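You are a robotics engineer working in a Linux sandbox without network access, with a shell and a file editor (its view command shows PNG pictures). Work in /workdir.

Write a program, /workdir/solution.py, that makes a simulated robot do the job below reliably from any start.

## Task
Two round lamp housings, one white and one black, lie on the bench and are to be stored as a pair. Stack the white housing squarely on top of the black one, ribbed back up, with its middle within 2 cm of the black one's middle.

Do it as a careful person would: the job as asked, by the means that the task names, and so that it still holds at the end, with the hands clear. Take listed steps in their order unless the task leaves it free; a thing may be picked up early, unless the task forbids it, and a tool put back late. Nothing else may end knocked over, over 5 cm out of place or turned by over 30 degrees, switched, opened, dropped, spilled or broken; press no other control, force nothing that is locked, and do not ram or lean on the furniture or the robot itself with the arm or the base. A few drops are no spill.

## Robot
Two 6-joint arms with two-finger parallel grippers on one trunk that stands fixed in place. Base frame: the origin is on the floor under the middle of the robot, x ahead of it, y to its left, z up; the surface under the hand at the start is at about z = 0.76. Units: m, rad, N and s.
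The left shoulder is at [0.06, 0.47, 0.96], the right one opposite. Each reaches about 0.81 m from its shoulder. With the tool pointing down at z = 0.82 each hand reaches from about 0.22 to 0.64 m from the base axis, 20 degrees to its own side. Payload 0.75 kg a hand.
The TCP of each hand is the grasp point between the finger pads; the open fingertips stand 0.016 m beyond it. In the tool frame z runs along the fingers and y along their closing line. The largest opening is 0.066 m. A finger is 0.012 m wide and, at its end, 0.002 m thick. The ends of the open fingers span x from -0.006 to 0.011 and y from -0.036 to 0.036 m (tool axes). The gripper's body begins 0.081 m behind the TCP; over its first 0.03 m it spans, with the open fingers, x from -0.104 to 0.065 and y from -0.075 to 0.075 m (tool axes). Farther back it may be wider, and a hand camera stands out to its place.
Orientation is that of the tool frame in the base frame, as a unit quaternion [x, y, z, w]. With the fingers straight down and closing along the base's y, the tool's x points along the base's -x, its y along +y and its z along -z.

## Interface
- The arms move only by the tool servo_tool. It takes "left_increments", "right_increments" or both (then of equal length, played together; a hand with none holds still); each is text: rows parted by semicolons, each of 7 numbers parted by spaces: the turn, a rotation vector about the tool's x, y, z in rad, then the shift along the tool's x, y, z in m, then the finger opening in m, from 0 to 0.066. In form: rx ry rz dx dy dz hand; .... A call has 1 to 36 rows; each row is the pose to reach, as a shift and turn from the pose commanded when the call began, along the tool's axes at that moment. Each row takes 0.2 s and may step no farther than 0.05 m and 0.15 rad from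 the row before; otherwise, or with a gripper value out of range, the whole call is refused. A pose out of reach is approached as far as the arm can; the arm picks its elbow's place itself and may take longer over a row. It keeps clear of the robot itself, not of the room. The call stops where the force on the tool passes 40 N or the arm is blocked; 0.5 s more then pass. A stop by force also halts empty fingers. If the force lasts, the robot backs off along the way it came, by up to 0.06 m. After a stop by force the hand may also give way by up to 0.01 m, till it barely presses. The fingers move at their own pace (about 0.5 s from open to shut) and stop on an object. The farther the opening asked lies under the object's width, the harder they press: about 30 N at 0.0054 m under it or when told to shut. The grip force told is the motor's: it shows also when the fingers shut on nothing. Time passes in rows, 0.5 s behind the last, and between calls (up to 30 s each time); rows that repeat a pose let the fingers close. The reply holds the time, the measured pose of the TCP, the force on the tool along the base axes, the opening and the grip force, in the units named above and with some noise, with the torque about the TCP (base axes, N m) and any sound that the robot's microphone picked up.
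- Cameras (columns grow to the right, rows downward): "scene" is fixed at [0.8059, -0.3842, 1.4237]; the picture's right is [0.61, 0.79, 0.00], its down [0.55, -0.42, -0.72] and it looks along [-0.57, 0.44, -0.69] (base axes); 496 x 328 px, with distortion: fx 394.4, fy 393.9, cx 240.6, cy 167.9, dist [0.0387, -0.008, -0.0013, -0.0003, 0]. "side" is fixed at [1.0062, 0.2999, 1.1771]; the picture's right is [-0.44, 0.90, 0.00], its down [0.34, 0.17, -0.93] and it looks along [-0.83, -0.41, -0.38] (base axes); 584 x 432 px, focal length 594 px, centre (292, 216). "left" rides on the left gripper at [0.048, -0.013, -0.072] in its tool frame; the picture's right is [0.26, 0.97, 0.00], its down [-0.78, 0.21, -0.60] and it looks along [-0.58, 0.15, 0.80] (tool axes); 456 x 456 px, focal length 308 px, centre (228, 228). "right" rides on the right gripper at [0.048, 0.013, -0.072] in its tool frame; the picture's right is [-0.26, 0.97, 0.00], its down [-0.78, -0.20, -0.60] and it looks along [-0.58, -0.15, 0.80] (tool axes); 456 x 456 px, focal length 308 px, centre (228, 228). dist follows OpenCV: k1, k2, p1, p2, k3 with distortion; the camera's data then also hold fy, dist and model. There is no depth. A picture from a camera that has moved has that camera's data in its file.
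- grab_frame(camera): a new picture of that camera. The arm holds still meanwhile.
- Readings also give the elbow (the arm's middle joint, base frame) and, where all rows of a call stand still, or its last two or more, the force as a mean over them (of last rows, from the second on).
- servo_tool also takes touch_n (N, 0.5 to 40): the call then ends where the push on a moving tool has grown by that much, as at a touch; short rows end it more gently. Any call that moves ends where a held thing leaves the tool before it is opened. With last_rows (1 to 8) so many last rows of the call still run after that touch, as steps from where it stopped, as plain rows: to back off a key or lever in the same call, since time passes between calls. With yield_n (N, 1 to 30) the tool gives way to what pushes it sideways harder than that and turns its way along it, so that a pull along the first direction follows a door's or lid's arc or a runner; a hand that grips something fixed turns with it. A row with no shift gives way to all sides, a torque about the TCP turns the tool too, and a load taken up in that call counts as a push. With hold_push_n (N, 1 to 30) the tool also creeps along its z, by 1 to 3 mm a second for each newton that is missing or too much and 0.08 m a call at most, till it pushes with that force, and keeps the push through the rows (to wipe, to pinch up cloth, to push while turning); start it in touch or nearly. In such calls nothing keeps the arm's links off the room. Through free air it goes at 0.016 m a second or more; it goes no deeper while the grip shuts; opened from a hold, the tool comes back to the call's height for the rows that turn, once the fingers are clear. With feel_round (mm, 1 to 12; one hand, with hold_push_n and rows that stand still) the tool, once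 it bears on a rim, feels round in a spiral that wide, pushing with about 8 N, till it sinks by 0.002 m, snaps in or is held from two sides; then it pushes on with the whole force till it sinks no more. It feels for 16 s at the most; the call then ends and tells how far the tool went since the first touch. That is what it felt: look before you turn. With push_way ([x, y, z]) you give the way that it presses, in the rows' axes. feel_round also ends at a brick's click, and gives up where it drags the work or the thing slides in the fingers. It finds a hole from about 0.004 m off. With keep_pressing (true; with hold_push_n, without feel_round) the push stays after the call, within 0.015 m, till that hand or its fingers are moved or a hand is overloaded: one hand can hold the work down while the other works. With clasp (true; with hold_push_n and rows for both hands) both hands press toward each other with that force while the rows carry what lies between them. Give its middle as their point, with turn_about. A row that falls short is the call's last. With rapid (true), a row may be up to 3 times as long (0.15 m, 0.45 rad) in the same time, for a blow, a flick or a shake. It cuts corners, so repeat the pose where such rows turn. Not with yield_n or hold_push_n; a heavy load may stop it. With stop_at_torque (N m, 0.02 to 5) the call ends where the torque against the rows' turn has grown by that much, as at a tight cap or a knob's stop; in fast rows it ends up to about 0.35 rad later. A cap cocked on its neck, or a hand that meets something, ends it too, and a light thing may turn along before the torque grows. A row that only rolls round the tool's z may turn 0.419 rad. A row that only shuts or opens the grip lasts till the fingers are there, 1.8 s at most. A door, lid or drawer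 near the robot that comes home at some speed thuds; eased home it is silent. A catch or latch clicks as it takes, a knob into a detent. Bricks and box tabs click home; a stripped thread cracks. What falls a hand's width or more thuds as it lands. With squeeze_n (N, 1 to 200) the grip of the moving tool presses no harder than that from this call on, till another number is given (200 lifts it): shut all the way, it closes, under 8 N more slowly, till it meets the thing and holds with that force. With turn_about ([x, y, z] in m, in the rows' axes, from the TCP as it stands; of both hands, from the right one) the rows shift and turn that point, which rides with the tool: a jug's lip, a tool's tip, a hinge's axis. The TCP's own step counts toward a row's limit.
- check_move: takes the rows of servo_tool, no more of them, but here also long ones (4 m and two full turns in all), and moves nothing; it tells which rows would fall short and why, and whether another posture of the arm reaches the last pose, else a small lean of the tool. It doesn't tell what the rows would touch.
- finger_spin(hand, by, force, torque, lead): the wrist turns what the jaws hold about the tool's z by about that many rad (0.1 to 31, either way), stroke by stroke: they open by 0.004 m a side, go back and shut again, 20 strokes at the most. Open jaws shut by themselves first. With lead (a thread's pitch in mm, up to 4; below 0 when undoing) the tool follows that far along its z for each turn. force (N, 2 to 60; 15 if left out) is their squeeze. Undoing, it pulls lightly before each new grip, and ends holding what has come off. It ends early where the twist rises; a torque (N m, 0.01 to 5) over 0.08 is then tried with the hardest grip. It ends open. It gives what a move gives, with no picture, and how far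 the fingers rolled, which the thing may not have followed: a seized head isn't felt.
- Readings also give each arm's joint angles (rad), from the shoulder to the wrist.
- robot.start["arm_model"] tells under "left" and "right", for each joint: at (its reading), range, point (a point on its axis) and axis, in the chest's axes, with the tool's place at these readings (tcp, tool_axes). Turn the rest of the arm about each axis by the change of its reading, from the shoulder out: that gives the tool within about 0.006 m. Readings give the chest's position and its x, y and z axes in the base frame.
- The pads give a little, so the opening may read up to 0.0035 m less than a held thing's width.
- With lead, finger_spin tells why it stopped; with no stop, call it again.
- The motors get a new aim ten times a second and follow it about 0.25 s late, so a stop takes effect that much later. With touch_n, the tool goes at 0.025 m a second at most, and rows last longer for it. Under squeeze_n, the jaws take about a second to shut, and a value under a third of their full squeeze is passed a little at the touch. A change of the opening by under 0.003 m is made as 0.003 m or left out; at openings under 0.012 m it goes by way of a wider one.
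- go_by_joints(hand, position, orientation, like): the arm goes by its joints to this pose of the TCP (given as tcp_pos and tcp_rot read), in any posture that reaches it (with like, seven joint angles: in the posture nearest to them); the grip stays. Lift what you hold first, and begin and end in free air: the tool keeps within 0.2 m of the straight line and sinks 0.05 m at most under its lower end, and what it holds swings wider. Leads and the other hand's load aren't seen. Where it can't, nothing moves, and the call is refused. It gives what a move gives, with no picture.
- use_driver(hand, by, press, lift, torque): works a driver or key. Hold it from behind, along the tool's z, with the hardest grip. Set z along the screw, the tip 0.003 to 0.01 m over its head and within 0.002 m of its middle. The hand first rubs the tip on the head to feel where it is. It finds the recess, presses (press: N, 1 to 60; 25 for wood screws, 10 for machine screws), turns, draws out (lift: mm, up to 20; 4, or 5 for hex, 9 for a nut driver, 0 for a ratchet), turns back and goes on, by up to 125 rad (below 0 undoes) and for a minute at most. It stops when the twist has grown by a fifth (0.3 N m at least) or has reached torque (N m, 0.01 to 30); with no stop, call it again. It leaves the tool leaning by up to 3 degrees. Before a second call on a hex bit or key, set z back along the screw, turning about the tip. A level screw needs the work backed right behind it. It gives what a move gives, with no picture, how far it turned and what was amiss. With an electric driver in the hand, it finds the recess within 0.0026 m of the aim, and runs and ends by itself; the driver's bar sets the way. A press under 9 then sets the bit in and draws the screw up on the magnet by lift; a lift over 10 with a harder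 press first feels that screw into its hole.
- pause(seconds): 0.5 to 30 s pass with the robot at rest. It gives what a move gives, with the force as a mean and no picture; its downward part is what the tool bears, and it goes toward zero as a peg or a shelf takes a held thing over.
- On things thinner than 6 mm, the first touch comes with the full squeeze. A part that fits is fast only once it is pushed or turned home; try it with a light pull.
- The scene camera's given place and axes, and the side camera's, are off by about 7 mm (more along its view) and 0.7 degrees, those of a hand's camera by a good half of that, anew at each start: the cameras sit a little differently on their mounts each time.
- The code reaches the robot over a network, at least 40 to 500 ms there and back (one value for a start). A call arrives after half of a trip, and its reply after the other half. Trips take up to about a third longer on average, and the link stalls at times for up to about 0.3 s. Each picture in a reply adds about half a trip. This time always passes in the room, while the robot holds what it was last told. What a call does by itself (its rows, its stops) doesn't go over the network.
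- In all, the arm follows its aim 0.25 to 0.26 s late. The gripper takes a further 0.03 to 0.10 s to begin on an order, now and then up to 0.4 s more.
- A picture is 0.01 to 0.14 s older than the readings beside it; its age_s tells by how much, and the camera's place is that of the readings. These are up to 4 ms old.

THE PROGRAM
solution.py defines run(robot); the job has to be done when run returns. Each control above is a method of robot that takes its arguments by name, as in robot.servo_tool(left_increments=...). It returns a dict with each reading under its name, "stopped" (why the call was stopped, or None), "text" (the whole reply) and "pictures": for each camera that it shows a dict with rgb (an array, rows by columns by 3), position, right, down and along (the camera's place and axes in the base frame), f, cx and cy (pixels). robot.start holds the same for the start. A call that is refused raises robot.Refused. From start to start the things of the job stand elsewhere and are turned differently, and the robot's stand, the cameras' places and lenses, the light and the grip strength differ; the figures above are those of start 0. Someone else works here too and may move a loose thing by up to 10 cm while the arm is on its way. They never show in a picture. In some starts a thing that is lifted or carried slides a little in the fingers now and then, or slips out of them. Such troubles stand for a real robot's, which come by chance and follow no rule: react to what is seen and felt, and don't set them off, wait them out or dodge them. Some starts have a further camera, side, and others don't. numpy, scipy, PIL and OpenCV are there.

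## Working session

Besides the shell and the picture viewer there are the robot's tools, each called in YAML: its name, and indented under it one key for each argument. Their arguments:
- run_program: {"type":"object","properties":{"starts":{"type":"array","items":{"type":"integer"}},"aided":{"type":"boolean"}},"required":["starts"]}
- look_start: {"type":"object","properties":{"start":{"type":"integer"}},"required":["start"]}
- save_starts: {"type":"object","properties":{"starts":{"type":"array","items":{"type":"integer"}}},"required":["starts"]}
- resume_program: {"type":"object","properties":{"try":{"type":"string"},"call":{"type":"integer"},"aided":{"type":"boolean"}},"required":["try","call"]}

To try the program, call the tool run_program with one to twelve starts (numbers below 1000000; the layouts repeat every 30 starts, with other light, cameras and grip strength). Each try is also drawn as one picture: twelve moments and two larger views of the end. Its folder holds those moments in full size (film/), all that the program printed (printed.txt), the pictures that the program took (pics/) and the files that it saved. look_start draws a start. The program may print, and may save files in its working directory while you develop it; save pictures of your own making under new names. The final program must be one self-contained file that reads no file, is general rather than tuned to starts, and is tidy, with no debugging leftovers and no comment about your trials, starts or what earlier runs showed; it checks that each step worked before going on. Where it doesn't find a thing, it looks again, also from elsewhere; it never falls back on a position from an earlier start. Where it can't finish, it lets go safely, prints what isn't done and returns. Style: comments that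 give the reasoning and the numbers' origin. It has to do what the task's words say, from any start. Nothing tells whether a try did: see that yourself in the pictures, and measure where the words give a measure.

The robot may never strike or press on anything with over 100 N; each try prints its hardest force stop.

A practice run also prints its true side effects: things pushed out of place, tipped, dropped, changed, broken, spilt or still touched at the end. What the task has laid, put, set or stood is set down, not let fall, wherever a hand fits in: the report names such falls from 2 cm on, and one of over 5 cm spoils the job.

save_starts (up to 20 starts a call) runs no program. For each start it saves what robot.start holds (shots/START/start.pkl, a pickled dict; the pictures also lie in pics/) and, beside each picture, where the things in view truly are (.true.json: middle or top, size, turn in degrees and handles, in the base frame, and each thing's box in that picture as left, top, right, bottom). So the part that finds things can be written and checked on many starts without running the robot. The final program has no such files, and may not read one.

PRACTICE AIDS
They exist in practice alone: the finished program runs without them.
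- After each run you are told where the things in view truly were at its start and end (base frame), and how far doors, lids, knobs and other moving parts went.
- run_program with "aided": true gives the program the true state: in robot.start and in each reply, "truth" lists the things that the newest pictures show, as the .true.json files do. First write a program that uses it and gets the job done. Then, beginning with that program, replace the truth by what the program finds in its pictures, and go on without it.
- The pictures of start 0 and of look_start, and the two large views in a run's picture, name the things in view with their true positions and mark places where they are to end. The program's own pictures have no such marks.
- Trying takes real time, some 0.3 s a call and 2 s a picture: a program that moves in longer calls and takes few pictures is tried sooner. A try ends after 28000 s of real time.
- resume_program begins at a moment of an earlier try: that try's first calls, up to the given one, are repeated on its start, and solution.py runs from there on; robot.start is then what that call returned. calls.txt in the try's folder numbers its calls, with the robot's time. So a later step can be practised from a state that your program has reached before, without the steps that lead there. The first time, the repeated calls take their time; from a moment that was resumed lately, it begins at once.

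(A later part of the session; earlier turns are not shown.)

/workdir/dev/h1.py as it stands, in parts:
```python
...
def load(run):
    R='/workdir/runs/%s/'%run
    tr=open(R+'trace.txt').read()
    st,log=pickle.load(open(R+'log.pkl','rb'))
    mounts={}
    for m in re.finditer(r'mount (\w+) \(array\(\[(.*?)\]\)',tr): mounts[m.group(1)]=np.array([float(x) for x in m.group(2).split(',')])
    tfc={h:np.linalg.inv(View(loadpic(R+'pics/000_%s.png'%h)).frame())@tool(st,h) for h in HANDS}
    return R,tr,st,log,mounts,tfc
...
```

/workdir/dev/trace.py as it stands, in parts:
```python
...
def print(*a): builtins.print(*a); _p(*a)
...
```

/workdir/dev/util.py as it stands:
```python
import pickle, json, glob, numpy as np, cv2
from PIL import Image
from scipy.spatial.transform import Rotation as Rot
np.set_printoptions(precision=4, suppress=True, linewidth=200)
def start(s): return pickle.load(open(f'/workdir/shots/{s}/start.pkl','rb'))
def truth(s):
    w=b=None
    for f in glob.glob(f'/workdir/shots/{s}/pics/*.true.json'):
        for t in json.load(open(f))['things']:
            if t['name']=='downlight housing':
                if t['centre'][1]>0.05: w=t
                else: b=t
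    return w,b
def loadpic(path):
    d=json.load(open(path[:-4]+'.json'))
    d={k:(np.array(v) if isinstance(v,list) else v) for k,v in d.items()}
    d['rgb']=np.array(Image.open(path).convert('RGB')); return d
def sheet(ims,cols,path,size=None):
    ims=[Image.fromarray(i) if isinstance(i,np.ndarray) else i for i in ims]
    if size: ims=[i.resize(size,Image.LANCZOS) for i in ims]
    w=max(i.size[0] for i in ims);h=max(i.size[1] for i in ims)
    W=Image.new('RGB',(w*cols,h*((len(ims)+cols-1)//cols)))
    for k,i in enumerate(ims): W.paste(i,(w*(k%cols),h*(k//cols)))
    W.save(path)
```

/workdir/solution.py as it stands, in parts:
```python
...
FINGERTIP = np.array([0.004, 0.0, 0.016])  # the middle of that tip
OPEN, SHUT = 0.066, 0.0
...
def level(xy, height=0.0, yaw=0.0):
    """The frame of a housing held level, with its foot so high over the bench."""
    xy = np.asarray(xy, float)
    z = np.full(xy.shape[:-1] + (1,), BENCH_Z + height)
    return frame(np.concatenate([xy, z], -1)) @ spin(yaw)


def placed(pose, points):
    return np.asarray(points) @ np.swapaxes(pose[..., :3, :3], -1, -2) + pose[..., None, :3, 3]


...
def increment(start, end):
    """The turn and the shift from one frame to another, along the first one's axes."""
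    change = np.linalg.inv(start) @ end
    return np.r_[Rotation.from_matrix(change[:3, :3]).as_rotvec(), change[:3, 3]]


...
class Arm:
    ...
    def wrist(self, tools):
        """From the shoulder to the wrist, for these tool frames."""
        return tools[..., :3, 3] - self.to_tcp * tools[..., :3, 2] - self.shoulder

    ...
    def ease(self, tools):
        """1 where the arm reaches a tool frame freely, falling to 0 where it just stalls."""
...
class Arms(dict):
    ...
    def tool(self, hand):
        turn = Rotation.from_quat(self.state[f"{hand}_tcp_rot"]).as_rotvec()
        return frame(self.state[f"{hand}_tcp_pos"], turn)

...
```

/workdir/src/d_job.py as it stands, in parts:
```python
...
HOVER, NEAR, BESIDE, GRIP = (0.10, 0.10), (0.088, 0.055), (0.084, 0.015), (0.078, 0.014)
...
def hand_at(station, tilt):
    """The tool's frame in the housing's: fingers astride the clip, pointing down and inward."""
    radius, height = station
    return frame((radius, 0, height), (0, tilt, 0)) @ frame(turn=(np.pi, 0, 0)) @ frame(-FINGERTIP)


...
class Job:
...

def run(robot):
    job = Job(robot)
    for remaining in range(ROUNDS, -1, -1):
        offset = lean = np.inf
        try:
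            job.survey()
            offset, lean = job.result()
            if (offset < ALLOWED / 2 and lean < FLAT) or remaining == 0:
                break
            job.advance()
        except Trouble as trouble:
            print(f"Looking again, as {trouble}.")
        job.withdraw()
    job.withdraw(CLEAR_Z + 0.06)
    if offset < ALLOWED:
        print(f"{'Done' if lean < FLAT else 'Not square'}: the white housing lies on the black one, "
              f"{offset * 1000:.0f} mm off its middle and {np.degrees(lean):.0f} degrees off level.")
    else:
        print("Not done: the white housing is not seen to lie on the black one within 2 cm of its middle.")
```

```bash
cd /workdir; cat runs/020_start14/printed.txt; cat dev/trace.py; cat dev/tr.py; cat dev/mk.sh; cat dev/h4.py
```

```text
The left hand carries the white housing beside the black one.
The right hand carries the white housing onto the black one.
Looking again, as the fingers do not get beside the clip.
The left hand carries the white housing onto the black one.
Looking again, as the fingers do not get beside the clip.
The right hand carries the white housing onto the black one.
Done: the white housing lies on the black one, 1 mm off its middle and 1 degrees off level.


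# ======== development tracing (not part of the final file)
import pickle, builtins
np.set_printoptions(precision=4, suppress=True, linewidth=220)
_F=open('trace.txt','w')
def _p(*a): builtins.print(*a,file=_F,flush=True)
def print(*a): builtins.print(*a); _p(*a)
def _d(p):
    if p is None: return 'None'
    return '%s lean %s yaw %.0f'%(p[:3,3].round(4),np.degrees([-p[1,2],p[0,2]]).round(1),np.degrees(yaw_of(p)))
def _truth(st):
    H=[t for t in st.get('truth',[]) if 'yaw' in t]
    s=' '.join('%s y%s t%s'%(t['centre'],t['yaw'],t['tilt']) for t in H)
    if len(H)==2: s+=' d%s'%((np.array(H[0]['centre'])-H[1]['centre'])*1000).round().astype(int)
    return s
_N=[0]; _LOG=[]
_play=Arms.play
def play(self,changes):
    _N[0]+=1
    try: _play(self,changes)
    finally:
        st=self.state
        _p('  .%d t=%.1f'%(_N[0],st['time']),' | '.join('%s %s w%.4f g%.0f F%s'%(h[0],np.array(st[h+'_tcp_pos']),st[h+'_width'],st[h+'_grasp_force'],np.round(st[h+'_ft_force']).astype(int)) for h in changes),_truth(st),st['stopped'] or '', [l for l in st['text'].split('\n') if 'sound' in l.lower() or 'hear' in l.lower()] or '')
        _LOG.append(({h:np.array(r[-1]) for h,r in changes.items()},{k:v for k,v in self.state.items() if k!='pictures'}))
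        pickle.dump(({k:v for k,v in self.robot.start.items() if k!='pictures'},_LOG),open('log.pkl','wb'))
Arms.play=play
_view=Eyes.view
def view(self,c):
    _N[0]+=1
    m=self.mounts.get(c); v=_view(self,c); v.name='%s#%d'%(c,_N[0])
    if c in HANDS and m is not self.mounts[c]: _p('  mount',c,self.mounts[c])
    return v
Eyes.view=view
_fit=fit
def fit(v,col,g,**k):
    r=_fit(v,col,g,**k); _p('  fit',v.name,col,'None from '+_d(g) if r is None else _d(r.pose)+' %d/%d'%(r.confirmed(),r.shown)); return r
_wfb=white_from_black
def white_from_black(pairs):
    r=_wfb(pairs); _p('  rel',len(pairs),(r[:3,3]*1000).round(1),np.degrees([-r[1,2],r[0,2]]).round(1)); return r
_settle=Arms.settle
def settle(self,goals,*a,**k):
    m=_settle(self,goals,*a,**k)
    if m>0.004: _p('  miss',{h:((g-self.tool(h))[:3,3]*1000).round(1) for h,g in goals.items()})
    return m
Arms.settle=settle
def _wrap(cls,name,fmt):
    f=getattr(cls,name)
    def g(self,*a,**k):
        r=f(self,*a,**k); _p(' ',name,fmt(self,r,a)); return r
    setattr(cls,name,g)
_wrap(Job,'look_round',lambda s,r,a:(r,_d(s.white),s.black,_truth(s.arms.state)))
_wrap(Job,'see_white',lambda s,r,a:_d(r))
_wrap(Job,'sight',lambda s,r,a:('t=%.1f'%s.arms.state['time'],_truth(s.arms.state)))
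_wrap(Job,'plan',lambda s,r,a:(r[0],round(np.degrees(r[1])),_d(r[2]),_d(r[3])))
_wrap(Hold,'toward',lambda s,r,a:('off %s lean %s L%s'%(((s.pose()-a[0])[:3,3]*1000).round(1),np.degrees([-s.pose()[1,2],s.pose()[0,2]]).round(1),(s.arms[s.hand].leads*1000).round().astype(int))))
_follow=Hold.follow
def follow(self,view):
    if not hasattr(self,'s0'): self.s0=self.seen
    m=_follow(self,view); d=increment(self.s0,self.in_tool(m.pose)); _p('  inhand',(d[3:]*1000).round(1),np.degrees(d[:2]).round(1),'%d/%d'%(m.confirmed(),m.shown)); return m
Hold.follow=follow
_pause=Arms.pause
def pause(self,s): _N[0]+=1; _pause(self,s)
Arms.pause=pause
_seat=Job.seat
def seat(self,hold,yaw):
    _sj=self.arms.set_jaws
    def sj(h,o):
        p=hold.pose(); B=[t for t in self.arms.state.get('truth',[]) if 'yaw' in t]
        _p('  RELEASE t=%.1f'%self.arms.state['time'],((p-level(self.black))[:3,3]*1000).round(2),np.degrees([-p[1,2],p[0,2]]).round(1),'yaw %.0f'%np.degrees(yaw),_truth(self.arms.state)); _sj(h,o)
    self.arms.set_jaws=sj
    try: _seat(self,hold,yaw)
    finally: del self.arms.set_jaws
Job.seat=seat
import sys,re
# compact view of a trace: tr.py run from to
L=open('/workdir/runs/%s/trace.txt'%sys.argv[1]).read().split('\n'); a,b=float(sys.argv[2]),float(sys.argv[3]); t=0; out=[]
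for l in L:
    m=re.search(r't=([\d.]+)',l)
    if m: t=float(m.group(1))
    if not a<=t<=b or l.startswith('  fit') and len(sys.argv)<5 or l.startswith('  plan') and len(sys.argv)<5: continue
    if l.startswith('  .'):
        F=re.findall(r'w0\.(\d+) g\d+ F\[(.*?)\]',l); T=re.findall(r'(\[[-\d., ]+\]) y([-\d.]+) t(\d+)',l); d=re.search(r' d(\[.*?\])(.*)',l)
        l='%.0f %s'%(t,' '.join('%s:%s'%(w[1:3],','.join(f.split())) for w,f in F))
        if len(T)==2: l+=' d%s t%s B%s %s'%(','.join(d.group(1)[1:-1].split()),T[0][2],T[1][0].replace(' ','').replace('0.','').rsplit(',',1)[0][1:],d.group(2).strip()[:60])
        out.append(l)
    elif l.startswith('  toward'): out[-1]+=re.sub(r' +',' ',l).replace('toward ','')
    elif l.startswith('  sight'): pass
    else: out.append(re.sub(r' +',' ',l))
print('\n'.join(out))
#!/bin/bash
cd /workdir; cat src/[a-d]_*.py > solution.py
[ "$1" = final ] || cat dev/trace.py >> solution.py
python3 -c "import ast;ast.parse(open('solution.py').read())"
# first picture after each pinch: fingertip in the housing frame, then the sag
from h1 import *
ims=[]
for run in sys.argv[1:]:
    R,tr,st,log,mounts,tfc=load(run)
    pics=sorted(p for p in glob.glob(R+'pics/*.png') if '/000_' not in p); calls=[int(l.split()[0]) for l in open(R+'calls.txt') if 'grab_frame' in l]; P=dict(zip(calls,pics))
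    L=tr.split('\n')
    for i,l in enumerate(L):
        m=re.match(r'  fit (left|right)#(\d+) white \[(.*?)\] lean \[(.*?)\] yaw (-?\d+) (\S+)',l)
        if m and re.search(r'w0\.01\d\d',L[i-1]) and re.search(r'w0\.06',L[i-2]) and L[i-1].startswith('  .'):
            if int(m.group(2)) not in P: continue
            c=[re.match(r'  fit (left|right)#(\d+) white \[(.*?)\] lean \[(.*?)\] yaw (-?\d+) (\S+)',k) for k in L[i:i+4]]
            m=max([x for x in c if x and x.group(2)==m.group(2)],key=lambda x:int(x.group(6).split('/')[0]))
            h=m.group(1); pic=loadpic(P[int(m.group(2))]); t=View(pic).frame()@tfc[h]
            pose=frame([float(x) for x in m.group(3).split()],[*np.radians([float(x) for x in m.group(4).split()]),0])@spin(np.radians(float(m.group(5))))
            rel=np.linalg.inv(pose)@t; tip=placed(rel,[FINGERTIP])[0]
            sag=[]
            for k in L[i+1:]:
                if 'plan' in k or 'RELEASE' in k: break
                mm=re.match(r'  inhand \[(.*?)\] \[(.*?)\]',k)
                if mm: sag.append(float(mm.group(2).split()[1]))
            print(len(ims),run,h[0],P[int(m.group(2))][-13:],'r %.1f z %.1f'%(length(tip[:2])*1000,tip[2]*1000),'tilt %.0f'%np.degrees(np.arccos(-rel[2,2])),re.search(r'w(\S+) g(\d+)',L[i-1]).groups(),'sag',sag[:2],sag[-1:],(mounts[h]*1000).round(1),m.group(6))
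            im=np.ascontiguousarray(pic['rgb'][90:330,130:330]); cv2.putText(im,str(len(ims)),(3,20),0,0.7,(255,0,0),2); ims.append(im)
sheet(ims,8,'tmp.png')
```

```bash
cd /workdir; python3 dev/tr.py 020_start14 0 1000 | cut -c1-150 | grep -n -B14 -A1 "get beside"; cat runs/020_start14/calls.txt | tail -2
```

```text
45-The right hand carries the white housing onto the black one.
46-69 65:-17,-18,-1 65:2,6,-3 d13,225,1 t0 B314,-169 
47- miss {'right': array([0.7, 3.2, 4.4]), 'left': array([-1.5, -0.7, -0.5])}
48- see_white [0.3268 0.0566 0.762 ] lean [-1.5 0.7] yaw -40
49-71 65:-21,-22,0 d13,225,1 t0 B314,-169 
50- miss {'right': array([-2.3, 1.5, -3.2])}
51- see_white [0.327 0.0568 0.7625] lean [-1.4 1.1] yaw -37
52-74 65:-18,-19,2 d13,225,1 t0 B314,-169 
53-75 65:-16,-17,2 d13,225,1 t0 B314,-169 
54-77 65:-21,-21,4 d13,225,1 t0 B314,-169 
55-78 65:8,9,3 d13,225,1 t0 B314,-169 
56-80 65:10,11,1 d13,225,1 t0 B314,-169 
57-82 65:12,12,1 d13,225,1 t0 B314,-169 
58- miss {'right': array([0.9, 0.8, 5.6])}
59:Looking again, as the fingers do not get beside the clip.
60-84 65:-10,-8,2 d13,225,1 t0 B314,-169 
--
63- look_round (True, '[0.3265 0.0565 0.76 ] lean [-0. 0.] yaw -38', array([ 0.3173, -0.1783]), '[0.327, 0.056, 0.781] y143.0 t0 [0.314, -0.169, 0.78] y-
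64-The left hand carries the white housing onto the black one.
65-91 65:0,-4,0 65:15,6,-3 d13,225,1 t0 B314,-169 
66- miss {'left': array([ 3.7, 2.6, -1.3]), 'right': array([ 2.3, -4.2, 3.7])}
67- see_white [0.3078 0.0525 0.7548] lean [1.4 1.2] yaw 138
68-93 65:-1,6,3 d13,225,1 t0 B314,-169 
69- see_white [0.3084 0.056 0.753 ] lean [2. 1.1] yaw 139
70-94 65:-1,4,6 d13,225,1 t0 B314,-169 
71-95 65:-2,3,6 d13,225,1 t0 B314,-169 
72-96 65:-2,4,6 d13,225,1 t0 B314,-169 
73-97 65:-2,2,6 d13,225,1 t0 B314,-169 
74-98 65:-1,3,5 d13,225,1 t0 B314,-169 
75-99 65:-1,2,6 d13,225,1 t0 B314,-169 
76- miss {'left': array([ 0.6, -0.2, -37.1])}
77:Looking again, as the fingers do not get beside the clip.
78-102 65:3,-4,-1 d13,225,1 t0 B314,-169 
154 204.2 s servo_tool
155 206.6 s servo_tool
```

```bash
cd /workdir; grep -n "t=\(69\|7[0-9]\|8[0-4]\|9[0-9]\)\." runs/020_start14/trace.txt | cut -c1-140; grep -n " plan" runs/020_start14/trace.txt; python3 - <<'E'
import pickle,numpy as np
np.set_printoptions(precision=4,suppress=True,linewidth=200)
st,log=pickle.load(open('/workdir/runs/020_start14/log.pkl','rb'))
for ch,s in log:
    if 68<s['time']<83 or 90<s['time']<100:
        for h in ch: print(round(s['time'],1),h,ch[h],np.array(s[h+'_joint angles']))
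        t=s['text']
        for l in t.split('\n'):
            if 'reach' in l or 'short' in l: print('   ',l[:300])
E
```

```text
150:  .47 t=69.0 r [ 0.402  -0.025   0.8718] w0.0659 g0 F[-17 -18  -1] | l [ 0.1077 -0.0046  0.8764] w0.0659 g0 F[ 2  6 -3] [0.327, 0.056, 0
156:  .49 t=71.0 r [ 0.3997 -0.0017  0.837 ] w0.0659 g0 F[-21 -22   0] [0.327, 0.056, 0.781] y143.0 t0 [0.314, -0.169, 0.78] y-92.0 t0 d[ 13
162:  .51 t=73.7 r [0.3966 0.0057 0.7951] w0.0659 g0 F[-18 -19   2] [0.327, 0.056, 0.781] y143.0 t0 [0.314, -0.169, 0.78] y-92.0 t0 d[ 13 22
163:  .52 t=75.2 r [0.3951 0.0058 0.7924] w0.0659 g0 F[-16 -17   2] [0.327, 0.056, 0.781] y143.0 t0 [0.314, -0.169, 0.78] y-92.0 t0 d[ 13 22
164:  .53 t=76.8 r [0.3958 0.0069 0.7938] w0.0659 g0 F[-21 -21   4] [0.327, 0.056, 0.781] y143.0 t0 [0.314, -0.169, 0.78] y-92.0 t0 d[ 13 22
165:  .54 t=78.4 r [0.3953 0.005  0.7891] w0.0659 g0 F[8 9 3] [0.327, 0.056, 0.781] y143.0 t0 [0.314, -0.169, 0.78] y-92.0 t0 d[ 13 225   1]
166:  .55 t=80.0 r [0.3966 0.0047 0.789 ] w0.0659 g0 F[10 11  1] [0.327, 0.056, 0.781] y143.0 t0 [0.314, -0.169, 0.78] y-92.0 t0 d[ 13 225  
167:  .56 t=81.5 r [0.3963 0.0043 0.788 ] w0.0659 g0 F[12 12  1] [0.327, 0.056, 0.781] y143.0 t0 [0.314, -0.169, 0.78] y-92.0 t0 d[ 13 225  
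170:  .57 t=83.9 r [ 0.4267 -0.0188  0.869 ] w0.0659 g0 F[-10  -8   2] [0.327, 0.056, 0.781] y143.0 t0 [0.314, -0.169, 0.78] y-92.0 t0 d[ 13
171:  .58 t=84.9 r [ 0.4282 -0.0198  0.8699] w0.0659 g0 F[-4 -2 -4] [0.327, 0.056, 0.781] y143.0 t0 [0.314, -0.169, 0.78] y-92.0 t0 d[ 13 22
200:  .63 t=90.6 l [0.2373 0.1207 0.8754] w0.0659 g0 F[ 0 -4  0] | r [ 0.4181 -0.2606  0.8722] w0.0659 g0 F[15  6 -3] [0.327, 0.056, 0.781] 
206:  .65 t=92.7 l [0.2382 0.1164 0.8306] w0.0659 g0 F[-1  6  3] [0.327, 0.056, 0.781] y143.0 t0 [0.314, -0.169, 0.78] y-92.0 t0 d[ 13 225  
211:  .67 t=93.9 l [0.2382 0.1157 0.823 ] w0.0659 g0 F[-1  4  6] [0.327, 0.056, 0.781] y143.0 t0 [0.314, -0.169, 0.78] y-92.0 t0 d[ 13 225  
212:  .68 t=94.9 l [0.2383 0.1156 0.8229] w0.0659 g0 F[-2  3  6] [0.327, 0.056, 0.781] y143.0 t0 [0.314, -0.169, 0.78] y-92.0 t0 d[ 13 225  
213:  .69 t=95.8 l [0.2383 0.1156 0.8228] w0.0659 g0 F[-2  4  6] [0.327, 0.056, 0.781] y143.0 t0 [0.314, -0.169, 0.78] y-92.0 t0 d[ 13 225  
214:  .70 t=96.8 l [0.2384 0.1157 0.8228] w0.0659 g0 F[-2  2  6] [0.327, 0.056, 0.781] y143.0 t0 [0.314, -0.169, 0.78] y-92.0 t0 d[ 13 225  
215:  .71 t=97.8 l [0.2385 0.1157 0.8227] w0.0659 g0 F[-1  3  5] [0.327, 0.056, 0.781] y143.0 t0 [0.314, -0.169, 0.78] y-92.0 t0 d[ 13 225  
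216:  .72 t=98.8 l [0.2385 0.1157 0.8227] w0.0659 g0 F[-1  2  6] [0.327, 0.056, 0.781] y143.0 t0 [0.314, -0.169, 0.78] y-92.0 t0 d[ 13 225  
25:  plan ('left', 15, '[0.4678 0.1654 0.76  ] lean [-0.  0.] yaw 139', '[0.3169 0.0473 0.76  ] lean [-0.  0.] yaw 140')
148:  plan ('right', 25, '[0.3237 0.0445 0.76  ] lean [-0.  0.] yaw -40', '[ 0.3137 -0.1794  0.8113] lean [-0.  0.] yaw -40')
198:  plan ('left', 45, '[0.3265 0.0565 0.76  ] lean [-0.  0.] yaw 142', '[ 0.3173 -0.1783  0.8113] lean [-0.  0.] yaw 140')
246:  plan ('right', 25, '[0.3064 0.047  0.76  ] lean [-0.  0.] yaw -42', '[ 0.3142 -0.1783  0.8113] lean [-0.  0.] yaw -40')
69.0 right [-0.012   0.0879 -0.0153 -0.1458 -0.1692  0.0893] [ 0.766  0.887  0.     0.852  0.431  1.473 -1.735]
69.0 left [ 0.0135 -0.2438  0.0013  0.0249 -0.18    0.0202] [ 1.641  0.372  0.     1.796 -0.63   0.759  1.356]
71.0 right [-0.0165  0.0048  0.0096 -0.0012 -0.0157  0.0421] [ 0.799  1.019  0.     0.71   0.428  1.477 -1.691]
73.7 right [-0.0282 -0.0066 -0.0458  0.0118 -0.0045  0.0405] [ 0.813  1.133  0.     0.63   0.424  1.47  -1.737]
75.2 right [-0.0002 -0.0039 -0.0009  0.0008  0.0001  0.0007] [ 0.813  1.143  0.     0.62   0.431  1.477 -1.74 ]
76.8 right [ 0.0007 -0.0006  0.0013  0.0012 -0.      0.0002] [ 0.813  1.147  0.     0.609  0.431  1.482 -1.74 ]
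78.4 right [-0.0009  0.0001  0.0026  0.0015  0.0006  0.0008] [ 0.812  1.145  0.     0.625  0.431  1.471 -1.747]
80.0 right [ 0.0029  0.0007  0.0025 -0.     -0.0005 -0.0024] [ 0.812  1.147  0.     0.625  0.431  1.468 -1.744]
81.5 right [ 0.0002 -0.0009  0.0007 -0.0004  0.0001 -0.0011] [ 0.81   1.147  0.     0.628  0.431  1.468 -1.744]
90.6 left [-0.019  -0.2568 -0.0321 -0.0138  0.1837  0.014 ] [ 1.316  0.086  0.     2.398 -1.616  0.433  2.115]
90.6 right [ 0.0527 -0.0903  0.0266  0.1305  0.1993 -0.0527] [ 0.318  0.513  0.     1.576  0.461  1.381 -2.297]
92.7 left [ 0.0311  0.0302  0.0523  0.0299 -0.0038  0.0351] [ 1.29   0.234  0.     2.398 -1.953  0.405  2.41 ]
93.9 left [-0.0154  0.002  -0.005   0.0271 -0.0006  0.0317] [ 1.288  0.26   0.     2.398 -2.019  0.412  2.478]
    left hand out of reach, approached as far as the arm can: row 2 (row 2: the arm would meet the robot's body; short by 0.005 m and 0.0 rad)
94.9 left [-0.0137 -0.0091 -0.0101  0.0179 -0.001   0.0237] [ 1.288  0.262  0.     2.398 -2.021  0.412  2.48 ]
    left hand out of reach, approached as far as the arm can: row 2 (row 2: the arm would meet the robot's body; short by 0.009 m and 0.0 rad)
95.8 left [-0.0137 -0.0091 -0.0101  0.0179 -0.001   0.0235] [ 1.288  0.262  0.     2.398 -2.021  0.412  2.48 ]
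    left hand out of reach, approached as far as the arm can: row 2 (row 2: the arm would meet the robot's body; short by 0.008 m and 0.0 rad)
96.8 left [-0.0137 -0.0091 -0.0101  0.0179 -0.001   0.0234] [ 1.288  0.262  0.     2.398 -2.021  0.412  2.48 ]
    left hand out of reach, approached as far as the arm can: row 2 (row 2: the arm would meet the robot's body; short by 0.009 m and 0.0 rad)
97.8 left [-0.0137 -0.0091 -0.0101  0.0179 -0.0011  0.0234] [ 1.286  0.262  0.     2.398 -2.021  0.412  2.48 ]
    left hand out of reach, approached as far as the arm can: row 2 (row 2: the arm would meet the robot's body; short by 0.009 m and 0.0 rad)
98.8 left [-0.0111 -0.0087 -0.0103  0.0179 -0.0013  0.0233] [ 1.286  0.262  0.     2.398 -2.021  0.414  2.48 ]
    left hand out of reach, approached as far as the arm can: row 2 (row 2: the arm would meet the robot's body; short by 0.009 m and 0.0 rad)
```

```bash
cd /workdir; python3 - <<'E'
import pickle,numpy as np,glob,sys
sys.path.insert(0,'dev')
np.set_printoptions(precision=4,suppress=True,linewidth=200)
st,log=pickle.load(open('/workdir/runs/020_start14/log.pkl','rb'))
m=st['arm_model']['left']
for k in m: print(k,np.array(m[k]).tolist())
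import collections,re
C=collections.Counter()
for f in sorted(glob.glob('runs/01[5-9]*/log.pkl')+glob.glob('runs/02*/log.pkl')):
    st,log=pickle.load(open(f,'rb'))
    for ch,s in log:
        for l in s['text'].split('\n'):
            if 'out of reach' in l:
                h=l.split()[0]
                C[(f[5:17],h,re.sub(r'row \d+:? ?|short by.*','',l.split('can:')[1])[:60],tuple(np.round(s[h+'_joint angles'],1)[[1,3,4,5,6]]))]+=1
for k,v in C.items(): print(k,v)
E
```

```text
at [0.89169, 0.22113, 0.0, 1.34635, -0.00035, 1.58441, 0.88994]
range [[-3.05433, 3.05433], [-1.81514, 1.22173], [0.0, 0.0], [0.03491, 3.10669], [-3.05433, 3.05433], [-1.8326, 2.19911], [-3.05433, 3.05433]]
point [[0.06, 0.47, -0.0481], [0.06, 0.47, 0.0], [0.06, 0.47, 0.0], [0.1378, 0.3736, 0.2796], [0.2635, 0.218, 0.2803], [0.3263, 0.1402, 0.2807], [0.3256, 0.141, 0.1759]]
axis [[0.0, 0.0, -1.0], [0.7781, 0.6281, 0.0], [0.0, 0.0, 0.0], [0.7781, 0.6281, 0.0], [-0.6281, 0.7781, -0.0034], [0.7781, 0.6281, 0.0004], [0.0061, -0.0082, 0.9999]]
slides [False, False, False, False, False, False, False]
tcp [0.3251, 0.1418, 0.0809]
tool_axes [[-1.0, 0.0008, 0.0053], [0.0009, 1.0, 0.0082], [-0.0053, 0.0082, -1.0]]
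('019_start14/', 'left', ' (joint 6 at its end (1 is at the shoulder); ', (np.float64(0.4), np.float64(2.1), np.float64(3.0), np.float64(0.1), np.float64(-3.1))) 2
('019_start14/', 'left', ' (joint 6 at its end (1 is at the shoulder); ', (np.float64(0.4), np.float64(2.1), np.float64(3.0), np.float64(0.1), np.float64(-3.0))) 1
('019_start14/', 'left', ' (joint 4, 6 at its end (1 is at the shoulder); ', (np.float64(0.4), np.float64(2.1), np.float64(3.0), np.float64(0.1), np.float64(-3.0))) 2
('019_start14/', 'left', ' (joint 4, 6 at its end (1 is at the shoulder); ', (np.float64(0.3), np.float64(2.1), np.float64(3.0), np.float64(0.1), np.float64(-3.0))) 1
('019_start14/', 'left', ' (joint 4, 6 at its end (1 is at the shoulder); ', (np.float64(0.3), np.float64(2.1), np.float64(3.1), np.float64(0.1), np.float64(-3.1))) 1
('019_start8/l', 'left', ' (joint 2 at its end (1 is at the shoulder); ', (np.float64(1.2), np.float64(0.3), np.float64(0.5), np.float64(1.7), np.float64(-1.8))) 1
('019_start8/l', 'left', ' (the arm is stretched; ', (np.float64(1.2), np.float64(0.3), np.float64(0.5), np.float64(1.7), np.float64(-1.8))) 1
('019_start8/l', 'left', ' (the arm is stretched; ', (np.float64(1.2), np.float64(0.2), np.float64(0.5), np.float64(1.7), np.float64(-1.8))) 1
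('019_start8/l', 'left', ' (the arm is stretched; ', (np.float64(1.1), np.float64(0.2), np.float64(0.5), np.float64(1.7), np.float64(-1.8))) 4
('020_start14/', 'right', ' (the arm is stretched; ', (np.float64(1.2), np.float64(0.3), np.float64(0.4), np.float64(1.8), np.float64(-1.7))) 1
('020_start14/', 'right', ' (joint 2 at its end (1 is at the shoulder); ', (np.float64(1.2), np.float64(0.3), np.float64(0.4), np.float64(1.8), np.float64(-1.7))) 1
('020_start14/', 'left', " (the arm would meet the robot's body; ", (np.float64(0.3), np.float64(2.4), np.float64(-2.0), np.float64(0.4), np.float64(2.5))) 6
```

```bash
cd /workdir; cat src/[a-c]_*.py src/d_job.py | sed 's/^def run(robot)/def run0(robot)/' > solution.py; cat >> solution.py <<'E'


def run(robot):
    job = Job(robot)
    arms = job.arms
    def chk(hand, poses):
        rows = [increment(arms.tool(hand), p) for p in poses]
        txt = "; ".join(" ".join(f"{v:.5f}" for v in [*r, OPEN]) for r in rows)
        return robot.check_move(**{f"{hand}_increments": txt})
    s = level((0.3265, 0.0565), 0, np.radians(142))
    r = chk("left", [s @ hand_at(HOVER, np.radians(45)), s @ hand_at(GRIP, np.radians(45))])
    print({k: v for k, v in r.items() if k != "pictures"})
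    s = level((0.4265, 0.1565), 0, np.radians(142))
    r = chk("left", [s @ hand_at(HOVER, np.radians(25)), s @ hand_at(GRIP, np.radians(25))])
    print({k: v for k, v in r.items() if k != "pictures"})
    for tilt in (15, 30, 45):
        for yaw in (100, 140, 180):
            out = []
            for x in np.arange(0.20, 0.42, 0.04):
                s = level((x, 0.05), 0, np.radians(yaw))
                r = chk("left", [s @ hand_at(HOVER, np.radians(tilt)), s @ hand_at(GRIP, np.radians(tilt))])
                t = s @ hand_at(GRIP, np.radians(tilt))
                out.append(("B" if "body" in r["text"] else "x" if "short" in r["text"] else "ok", (arms["left"].wrist(t) + arms["left"].shoulder).round(2).tolist(), round(float(arms["left"].ease(t)), 1)))
            print(tilt, yaw, out)
E
```

```text
(no output)
```

run_program:
  starts: [14]
  aided: true

```text
start 14: the program ran to its end; ended at 4 s after 56 calls; force stops 0; side effects: none; picture: runs/021_start14/film.png
truly, at the start (base frame, m): downlight housing middle [0.468, 0.172, 0.781], turned 140.0 degrees; downlight housing middle [0.314, -0.169, 0.78], turned -92.0 degrees; spring clip middle [0.311, -0.248, 0.783], turned to -0.0 degrees (shut 0.0, open 145.0); spring clip middle [0.316, -0.09, 0.783], turned to -0.0 degrees (shut 0.0, open 145.0); spring clip middle [0.408, 0.223, 0.785], turned to -0.0 degrees (shut 0.0, open 145.0); spring clip middle [0.529, 0.121, 0.783], turned to -0.0 degrees (shut 0.0, open 145.0)
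truly, at the end (base frame, m): downlight housing middle [0.468, 0.172, 0.781], turned 140.0 degrees; downlight housing middle [0.314, -0.169, 0.78], turned -92.0 degrees; spring clip middle [0.311, -0.248, 0.783], turned to -0.0 degrees (shut 0.0, open 145.0); spring clip middle [0.316, -0.09, 0.783], turned to -0.0 degrees (shut 0.0, open 145.0); spring clip middle [0.408, 0.223, 0.785], turned to -0.0 degrees (shut 0.0, open 145.0); spring clip middle [0.529, 0.121, 0.783], turned to -0.0 degrees (shut 0.0, open 145.0)
truly, parts that move: spring clip turns from 0 (shut) to 145 (open) degrees: -0 at the start, -0 to -0 on the way, -0 at the end; spring clip turns from 0 (shut) to 145 (open) degrees: -0 at the start, -0 to -0 on the way, -0 at the end; spring clip turns from 0 (shut) to 145 (open) degrees: -0 at the start, -0 to -0 on the way, -0 at the end; spring clip turns from 0 (shut) to 145 (open) degrees: -0 at the start, -0 to -0 on the way, -0 at the end
], 'now': -0.0, 'shut_open': [0.0, 145.0]}, {'name': 'spring clip', 'centre': [0.316, -0.09, 0.783], 'handles': [[0.317, -0.086, 0.777]], 'moves': 'turns', 'axis': [1.0, -0.03, 0.0], 'pivot': [0.316, -0.102, 0.797], 'now': -0.0, 'shut_open': [0.0, 145.0]}, {'name': 'spring clip', 'centre': [0.408, 0.223, 0.785], 'handles': [[0.404, 0.226, 0.778]], 'moves': 'turns', 'axis': [0.64, 0.77, -0.01], 'pivot': [0.417, 0.215, 0.798], 'now': -0.0, 'shut_open': [0.0, 145.0]}, {'name': 'spring clip', 'centre': [0.529, 0.121, 0.783], 'handles': [[0.532, 0.118, 0.777]], 'moves': 'turns', 'axis': [-0.64, -0.77, 0.01], 'pivot': [0.52, 0.128, 0.797], 'now': -0.0, 'shut_open': [0.0, 145.0]}]}
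15 100 [('B', [0.18, 0.18, 0.98], 0.7), ('B', [0.22, 0.18, 0.98], 0.9), ('ok', [0.26, 0.18, 0.98], 1.0), ('ok', [0.3, 0.18, 0.98], 1.0), ('ok', [0.34, 0.18, 0.98], 1.0), ('ok', [0.38, 0.18, 0.98], 1.0)]
15 140 [('B', [0.1, 0.13, 0.98], 1.0), ('B', [0.14, 0.13, 0.98], 1.0), ('B', [0.18, 0.13, 0.98], 1.0), ('ok', [0.22, 0.13, 0.98], 1.0), ('ok', [0.26, 0.13, 0.98], 1.0), ('ok', [0.3, 0.13, 0.98], 1.0)]
15 180 [('B', [0.07, 0.05, 0.98], 1.0), ('B', [0.11, 0.05, 0.98], 1.0), ('B', [0.15, 0.05, 0.98], 1.0), ('ok', [0.19, 0.05, 0.98], 1.0), ('ok', [0.23, 0.05, 0.98], 1.0), ('ok', [0.27, 0.05, 0.98], 1.0)]
30 100 [('B', [0.17, 0.23, 0.96], -0.1), ('B', [0.21, 0.23, 0.96], 0.0), ('ok', [0.25, 0.23, 0.96], 0.3), ('ok', [0.29, 0.23, 0.96], 0.5), ('ok', [0.33, 0.23, 0.96], 0.8), ('ok', [0.37, 0.23, 0.96], 1.0)]
30 140 [('B', [0.06, 0.17, 0.96], 1.0), ('B', [0.1, 0.17, 0.96], 0.8), ('B', [0.14, 0.17, 0.96], 0.5), ('ok', [0.18, 0.17, 0.96], 0.3), ('ok', [0.22, 0.17, 0.96], 0.2), ('ok', [0.26, 0.17, 0.96], 0.1)]
30 180 [('B', [0.02, 0.05, 0.96], 1.0), ('B', [0.06, 0.05, 0.96], 1.0), ('B', [0.1, 0.05, 0.96], 1.0), ('B', [0.14, 0.05, 0.96], 1.0), ('ok', [0.18, 0.05, 0.96], 1.0), ('ok', [0.22, 0.05, 0.96], 1.0)]
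45 100 [('B', [0.16, 0.27, 0.93], 1.0), ('B', [0.2, 0.27, 0.93], 1.0), ('ok', [0.24, 0.27, 0.93], 1.0), ('ok', [0.28, 0.27, 0.93], 1.0), ('ok', [0.32, 0.27, 0.93], 1.0), ('ok', [0.36, 0.27, 0.93], 1.0)]
45 140 [('B', [0.03, 0.2, 0.93], 1.0), ('B', [0.07, 0.2, 0.93], 1.0), ('B', [0.11, 0.2, 0.93], 1.0), ('B', [0.15, 0.2, 0.93], 1.0), ('ok', [0.19, 0.2, 0.93], 1.0), ('ok', [0.23, 0.2, 0.93], 0.8)]
45 180 [('B', [-0.03, 0.05, 0.93], 1.0), ('B', [0.01, 0.05, 0.93], 1.0), ('B', [0.05, 0.05, 0.93], 1.0), ('B', [0.09, 0.05, 0.93], 1.0), ('B', [0.13, 0.05, 0.93], 1.0), ('ok', [0.17, 0.05, 0.93], 1.0)]
```

View /workdir/runs/020_start14/film.png

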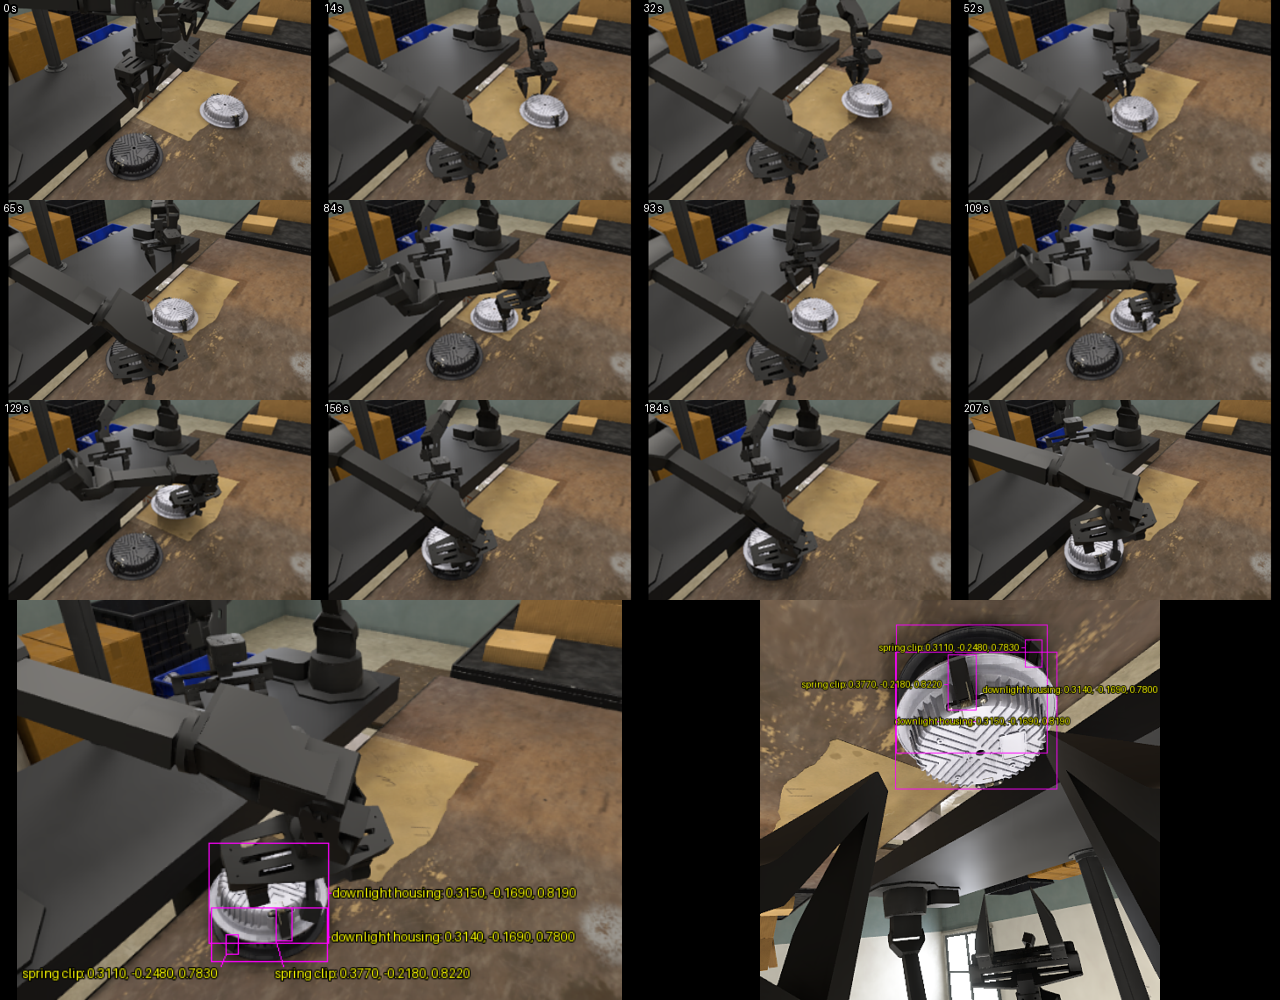

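```bash
cd /workdir; head -c 1500 runs/021_start14/printed.txt; echo; python3 - <<'E'
import re
t=open('/workdir/runs/021_start14/printed.txt').read()
for m in re.finditer(r"'text': (['\"])(.*?)\1,",t): print(m.group(2)[:900]); print()
E
cat dev/p2.py
```

```text
{'stopped': None, 'text': "left hand would fall short: row 2 (row 2: the arm would meet the robot's body; short by 0.035 m and 0.0 rad; no clear posture reaches the last pose from here; it does with the tool turned by [-0.14, 0.105, -0.192] rad about the base axes)", 'left hand would fall short': "row 2 (row 2: the arm would meet the robot's body; short by 0.035 m and 0.0 rad; no clear posture reaches the last pose from here; it does with the tool turned by [-0.14, 0.105, -0.192] rad about the base axes)", 'truth': [{'name': 'downlight housing', 'centre': [0.468, 0.172, 0.781], 'size': [0.172, 0.172, 0.04], 'yaw': 140.0, 'tilt': 1, 'foot_top_z': [0.76, 0.803]}, {'name': 'downlight housing', 'centre': [0.314, -0.169, 0.78], 'size': [0.172, 0.172, 0.04], 'yaw': -92.0, 'tilt': 0, 'foot_top_z': [0.76, 0.8]}, {'name': 'spring clip', 'centre': [0.311, -0.248, 0.783], 'handles': [[0.311, -0.253, 0.777]], 'moves': 'turns', 'axis': [-1.0, 0.03, 0.0], 'pivot': [0.312, -0.237, 0.797], 'now': -0.0, 'shut_open': [0.0, 145.0]}, {'name': 'spring clip', 'centre': [0.316, -0.09, 0.783], 'handles': [[0.317, -0.086, 0.777]], 'moves': 'turns', 'axis': [1.0, -0.03, 0.0], 'pivot': [0.316, -0.102, 0.797], 'now': -0.0, 'shut_open': [0.0, 145.0]}, {'name': 'spring clip', 'centre': [0.408, 0.223, 0.785], 'handles': [[0.404, 0.226, 0.778]], 'moves': 'turns', 'axis': [0.64, 0.77, -0.01], 'pivot': [0.417, 0.215, 0.798], 'now': -0.0, 'shut_open': [0.0, 145.0]}, {'name': 'spring clip', 'centre': [0.529, 0.
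left hand would fall short: row 2 (row 2: the arm would meet the robot's body; short by 0.035 m and 0.0 rad; no clear posture reaches the last pose from here; it does with the tool turned by [-0.14, 0.105, -0.192] rad about the base axes)

every row is in reach

from util import *
exec(''.join(open(f).read() for f in sorted(glob.glob('/workdir/src/[a-d]_*.py'))))
class R: pass
T0=TILTS.copy()
for s in range(30):
    r=R(); r.start=start(s); tw,tb=truth(s)
    j=Job(r); W=j.white=level(tw['centre'][:2],0,np.radians(tw['yaw'])); j.black=np.array(tb['centre'][:2]); out='%2d %s'%(s,tw['centre'][:2])
    for t in T0:
        TILTS=np.array([t]); hand,tilt,a,b=j.plan()
        path=np.array([between(a,b,k) for k in np.linspace(0,1,5)])
        e=j.arms[hand].ease(path@hand_at(GRIP,tilt)); eh=j.arms[hand].ease(a@hand_at(HOVER,tilt))
        out+=' |%s%s %4.1f %4.1f %4.1f'%(hand[0],'D' if b[2,3]>0.78 else 'm',eh,e[0],e.min())
    print(out)
```

```bash
cd /workdir; cat src/[a-c]_*.py src/d_job.py | sed 's/^def run(robot)/def run0(robot)/' > solution.py; cat >> solution.py <<'E'


def run(robot):
    job = Job(robot)
    arms = job.arms
    def chk(hand, poses):
        rows = [increment(arms.tool(hand), p) for p in poses]
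        txt = "; ".join(" ".join(f"{v:.5f}" for v in [*r, OPEN]) for r in rows)
        return robot.check_move(**{f"{hand}_increments": txt})["text"]
    for hand, sg, y in (("left", 1, 0.05),):
      for tilt in (15, 30, 45):
        for yaw in (130, 180, 220):
            out = []
            for h in (0, 0.025, 0.05):
                lo, hi = 0.2, 0.45
                for _ in range(6):
                    x = (lo + hi) / 2
                    s = level((x, y), h, sg * np.radians(yaw))
                    if "body" in chk(hand, [s @ hand_at(HOVER, np.radians(tilt)), s @ hand_at(GRIP, np.radians(tilt))]): lo = x
                    else: hi = x
                t = level((hi, y), h, sg * np.radians(yaw)) @ hand_at(GRIP, np.radians(tilt))
                out.append((round(hi, 3), placed(t, [[0.048, 0, -0.072]])[0, [0, 2]].round(3).tolist(), round(placed(t, [FINGERTIP])[0, 0], 3).item()))
            print(tilt, yaw, out)
E
```

```text
(no output)
```

run_program:
  starts: [14]
  aided: true

```text
start 14: the program ran to its end; ended at 11 s after 162 calls; force stops 0; side effects: none; picture: runs/022_start14/film.png
truly, at the start (base frame, m): downlight housing middle [0.468, 0.172, 0.781], turned 140.0 degrees; downlight housing middle [0.314, -0.169, 0.78], turned -92.0 degrees; spring clip middle [0.311, -0.248, 0.783], turned to -0.0 degrees (shut 0.0, open 145.0); spring clip middle [0.316, -0.09, 0.783], turned to -0.0 degrees (shut 0.0, open 145.0); spring clip middle [0.408, 0.223, 0.785], turned to -0.0 degrees (shut 0.0, open 145.0); spring clip middle [0.529, 0.121, 0.783], turned to -0.0 degrees (shut 0.0, open 145.0)
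truly, at the end (base frame, m): downlight housing middle [0.468, 0.172, 0.781], turned 140.0 degrees; downlight housing middle [0.314, -0.169, 0.78], turned -92.0 degrees; spring clip middle [0.311, -0.248, 0.783], turned to -0.0 degrees (shut 0.0, open 145.0); spring clip middle [0.316, -0.09, 0.783], turned to -0.0 degrees (shut 0.0, open 145.0); spring clip middle [0.408, 0.223, 0.785], turned to -0.0 degrees (shut 0.0, open 145.0); spring clip middle [0.529, 0.121, 0.783], turned to -0.0 degrees (shut 0.0, open 145.0)
truly, parts that move: spring clip turns from 0 (shut) to 145 (open) degrees: -0 at the start, -0 to -0 on the way, -0 at the end; spring clip turns from 0 (shut) to 145 (open) degrees: -0 at the start, -0 to -0 on the way, -0 at the end; spring clip turns from 0 (shut) to 145 (open) degrees: -0 at the start, -0 to -0 on the way, -0 at the end; spring clip turns from 0 (shut) to 145 (open) degrees: -0 at the start, -0 to -0 on the way, -0 at the end
15 130 [(0.298, [0.206, 0.848], 0.248), (0.278, [0.186, 0.873], 0.228), (0.259, [0.166, 0.898], 0.208)]
15 180 [(0.294, [0.15, 0.848], 0.216), (0.274, [0.131, 0.873], 0.196), (0.263, [0.119, 0.898], 0.185)]
15 220 [(0.302, [0.192, 0.848], 0.242), (0.282, [0.172, 0.873], 0.222), (0.263, [0.153, 0.898], 0.203)]
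30 130 [(0.309, [0.206, 0.828], 0.259), (0.286, [0.183, 0.853], 0.236), (0.263, [0.16, 0.878], 0.212)]
30 180 [(0.352, [0.192, 0.828], 0.274), (0.286, [0.126, 0.853], 0.208), (0.263, [0.102, 0.878], 0.184)]
30 220 [(0.317, [0.195, 0.828], 0.257), (0.29, [0.167, 0.853], 0.23), (0.266, [0.144, 0.878], 0.207)]
45 130 [(0.325, [0.215, 0.805], 0.275), (0.313, [0.203, 0.83], 0.263), (0.266, [0.156, 0.855], 0.216)]
45 180 [(0.372, [0.201, 0.805], 0.294), (0.368, [0.197, 0.83], 0.29), (0.266, [0.095, 0.855], 0.188)]
45 220 [(0.329, [0.198, 0.805], 0.269), (0.317, [0.186, 0.83], 0.257), (0.27, [0.139, 0.855], 0.211)]
```

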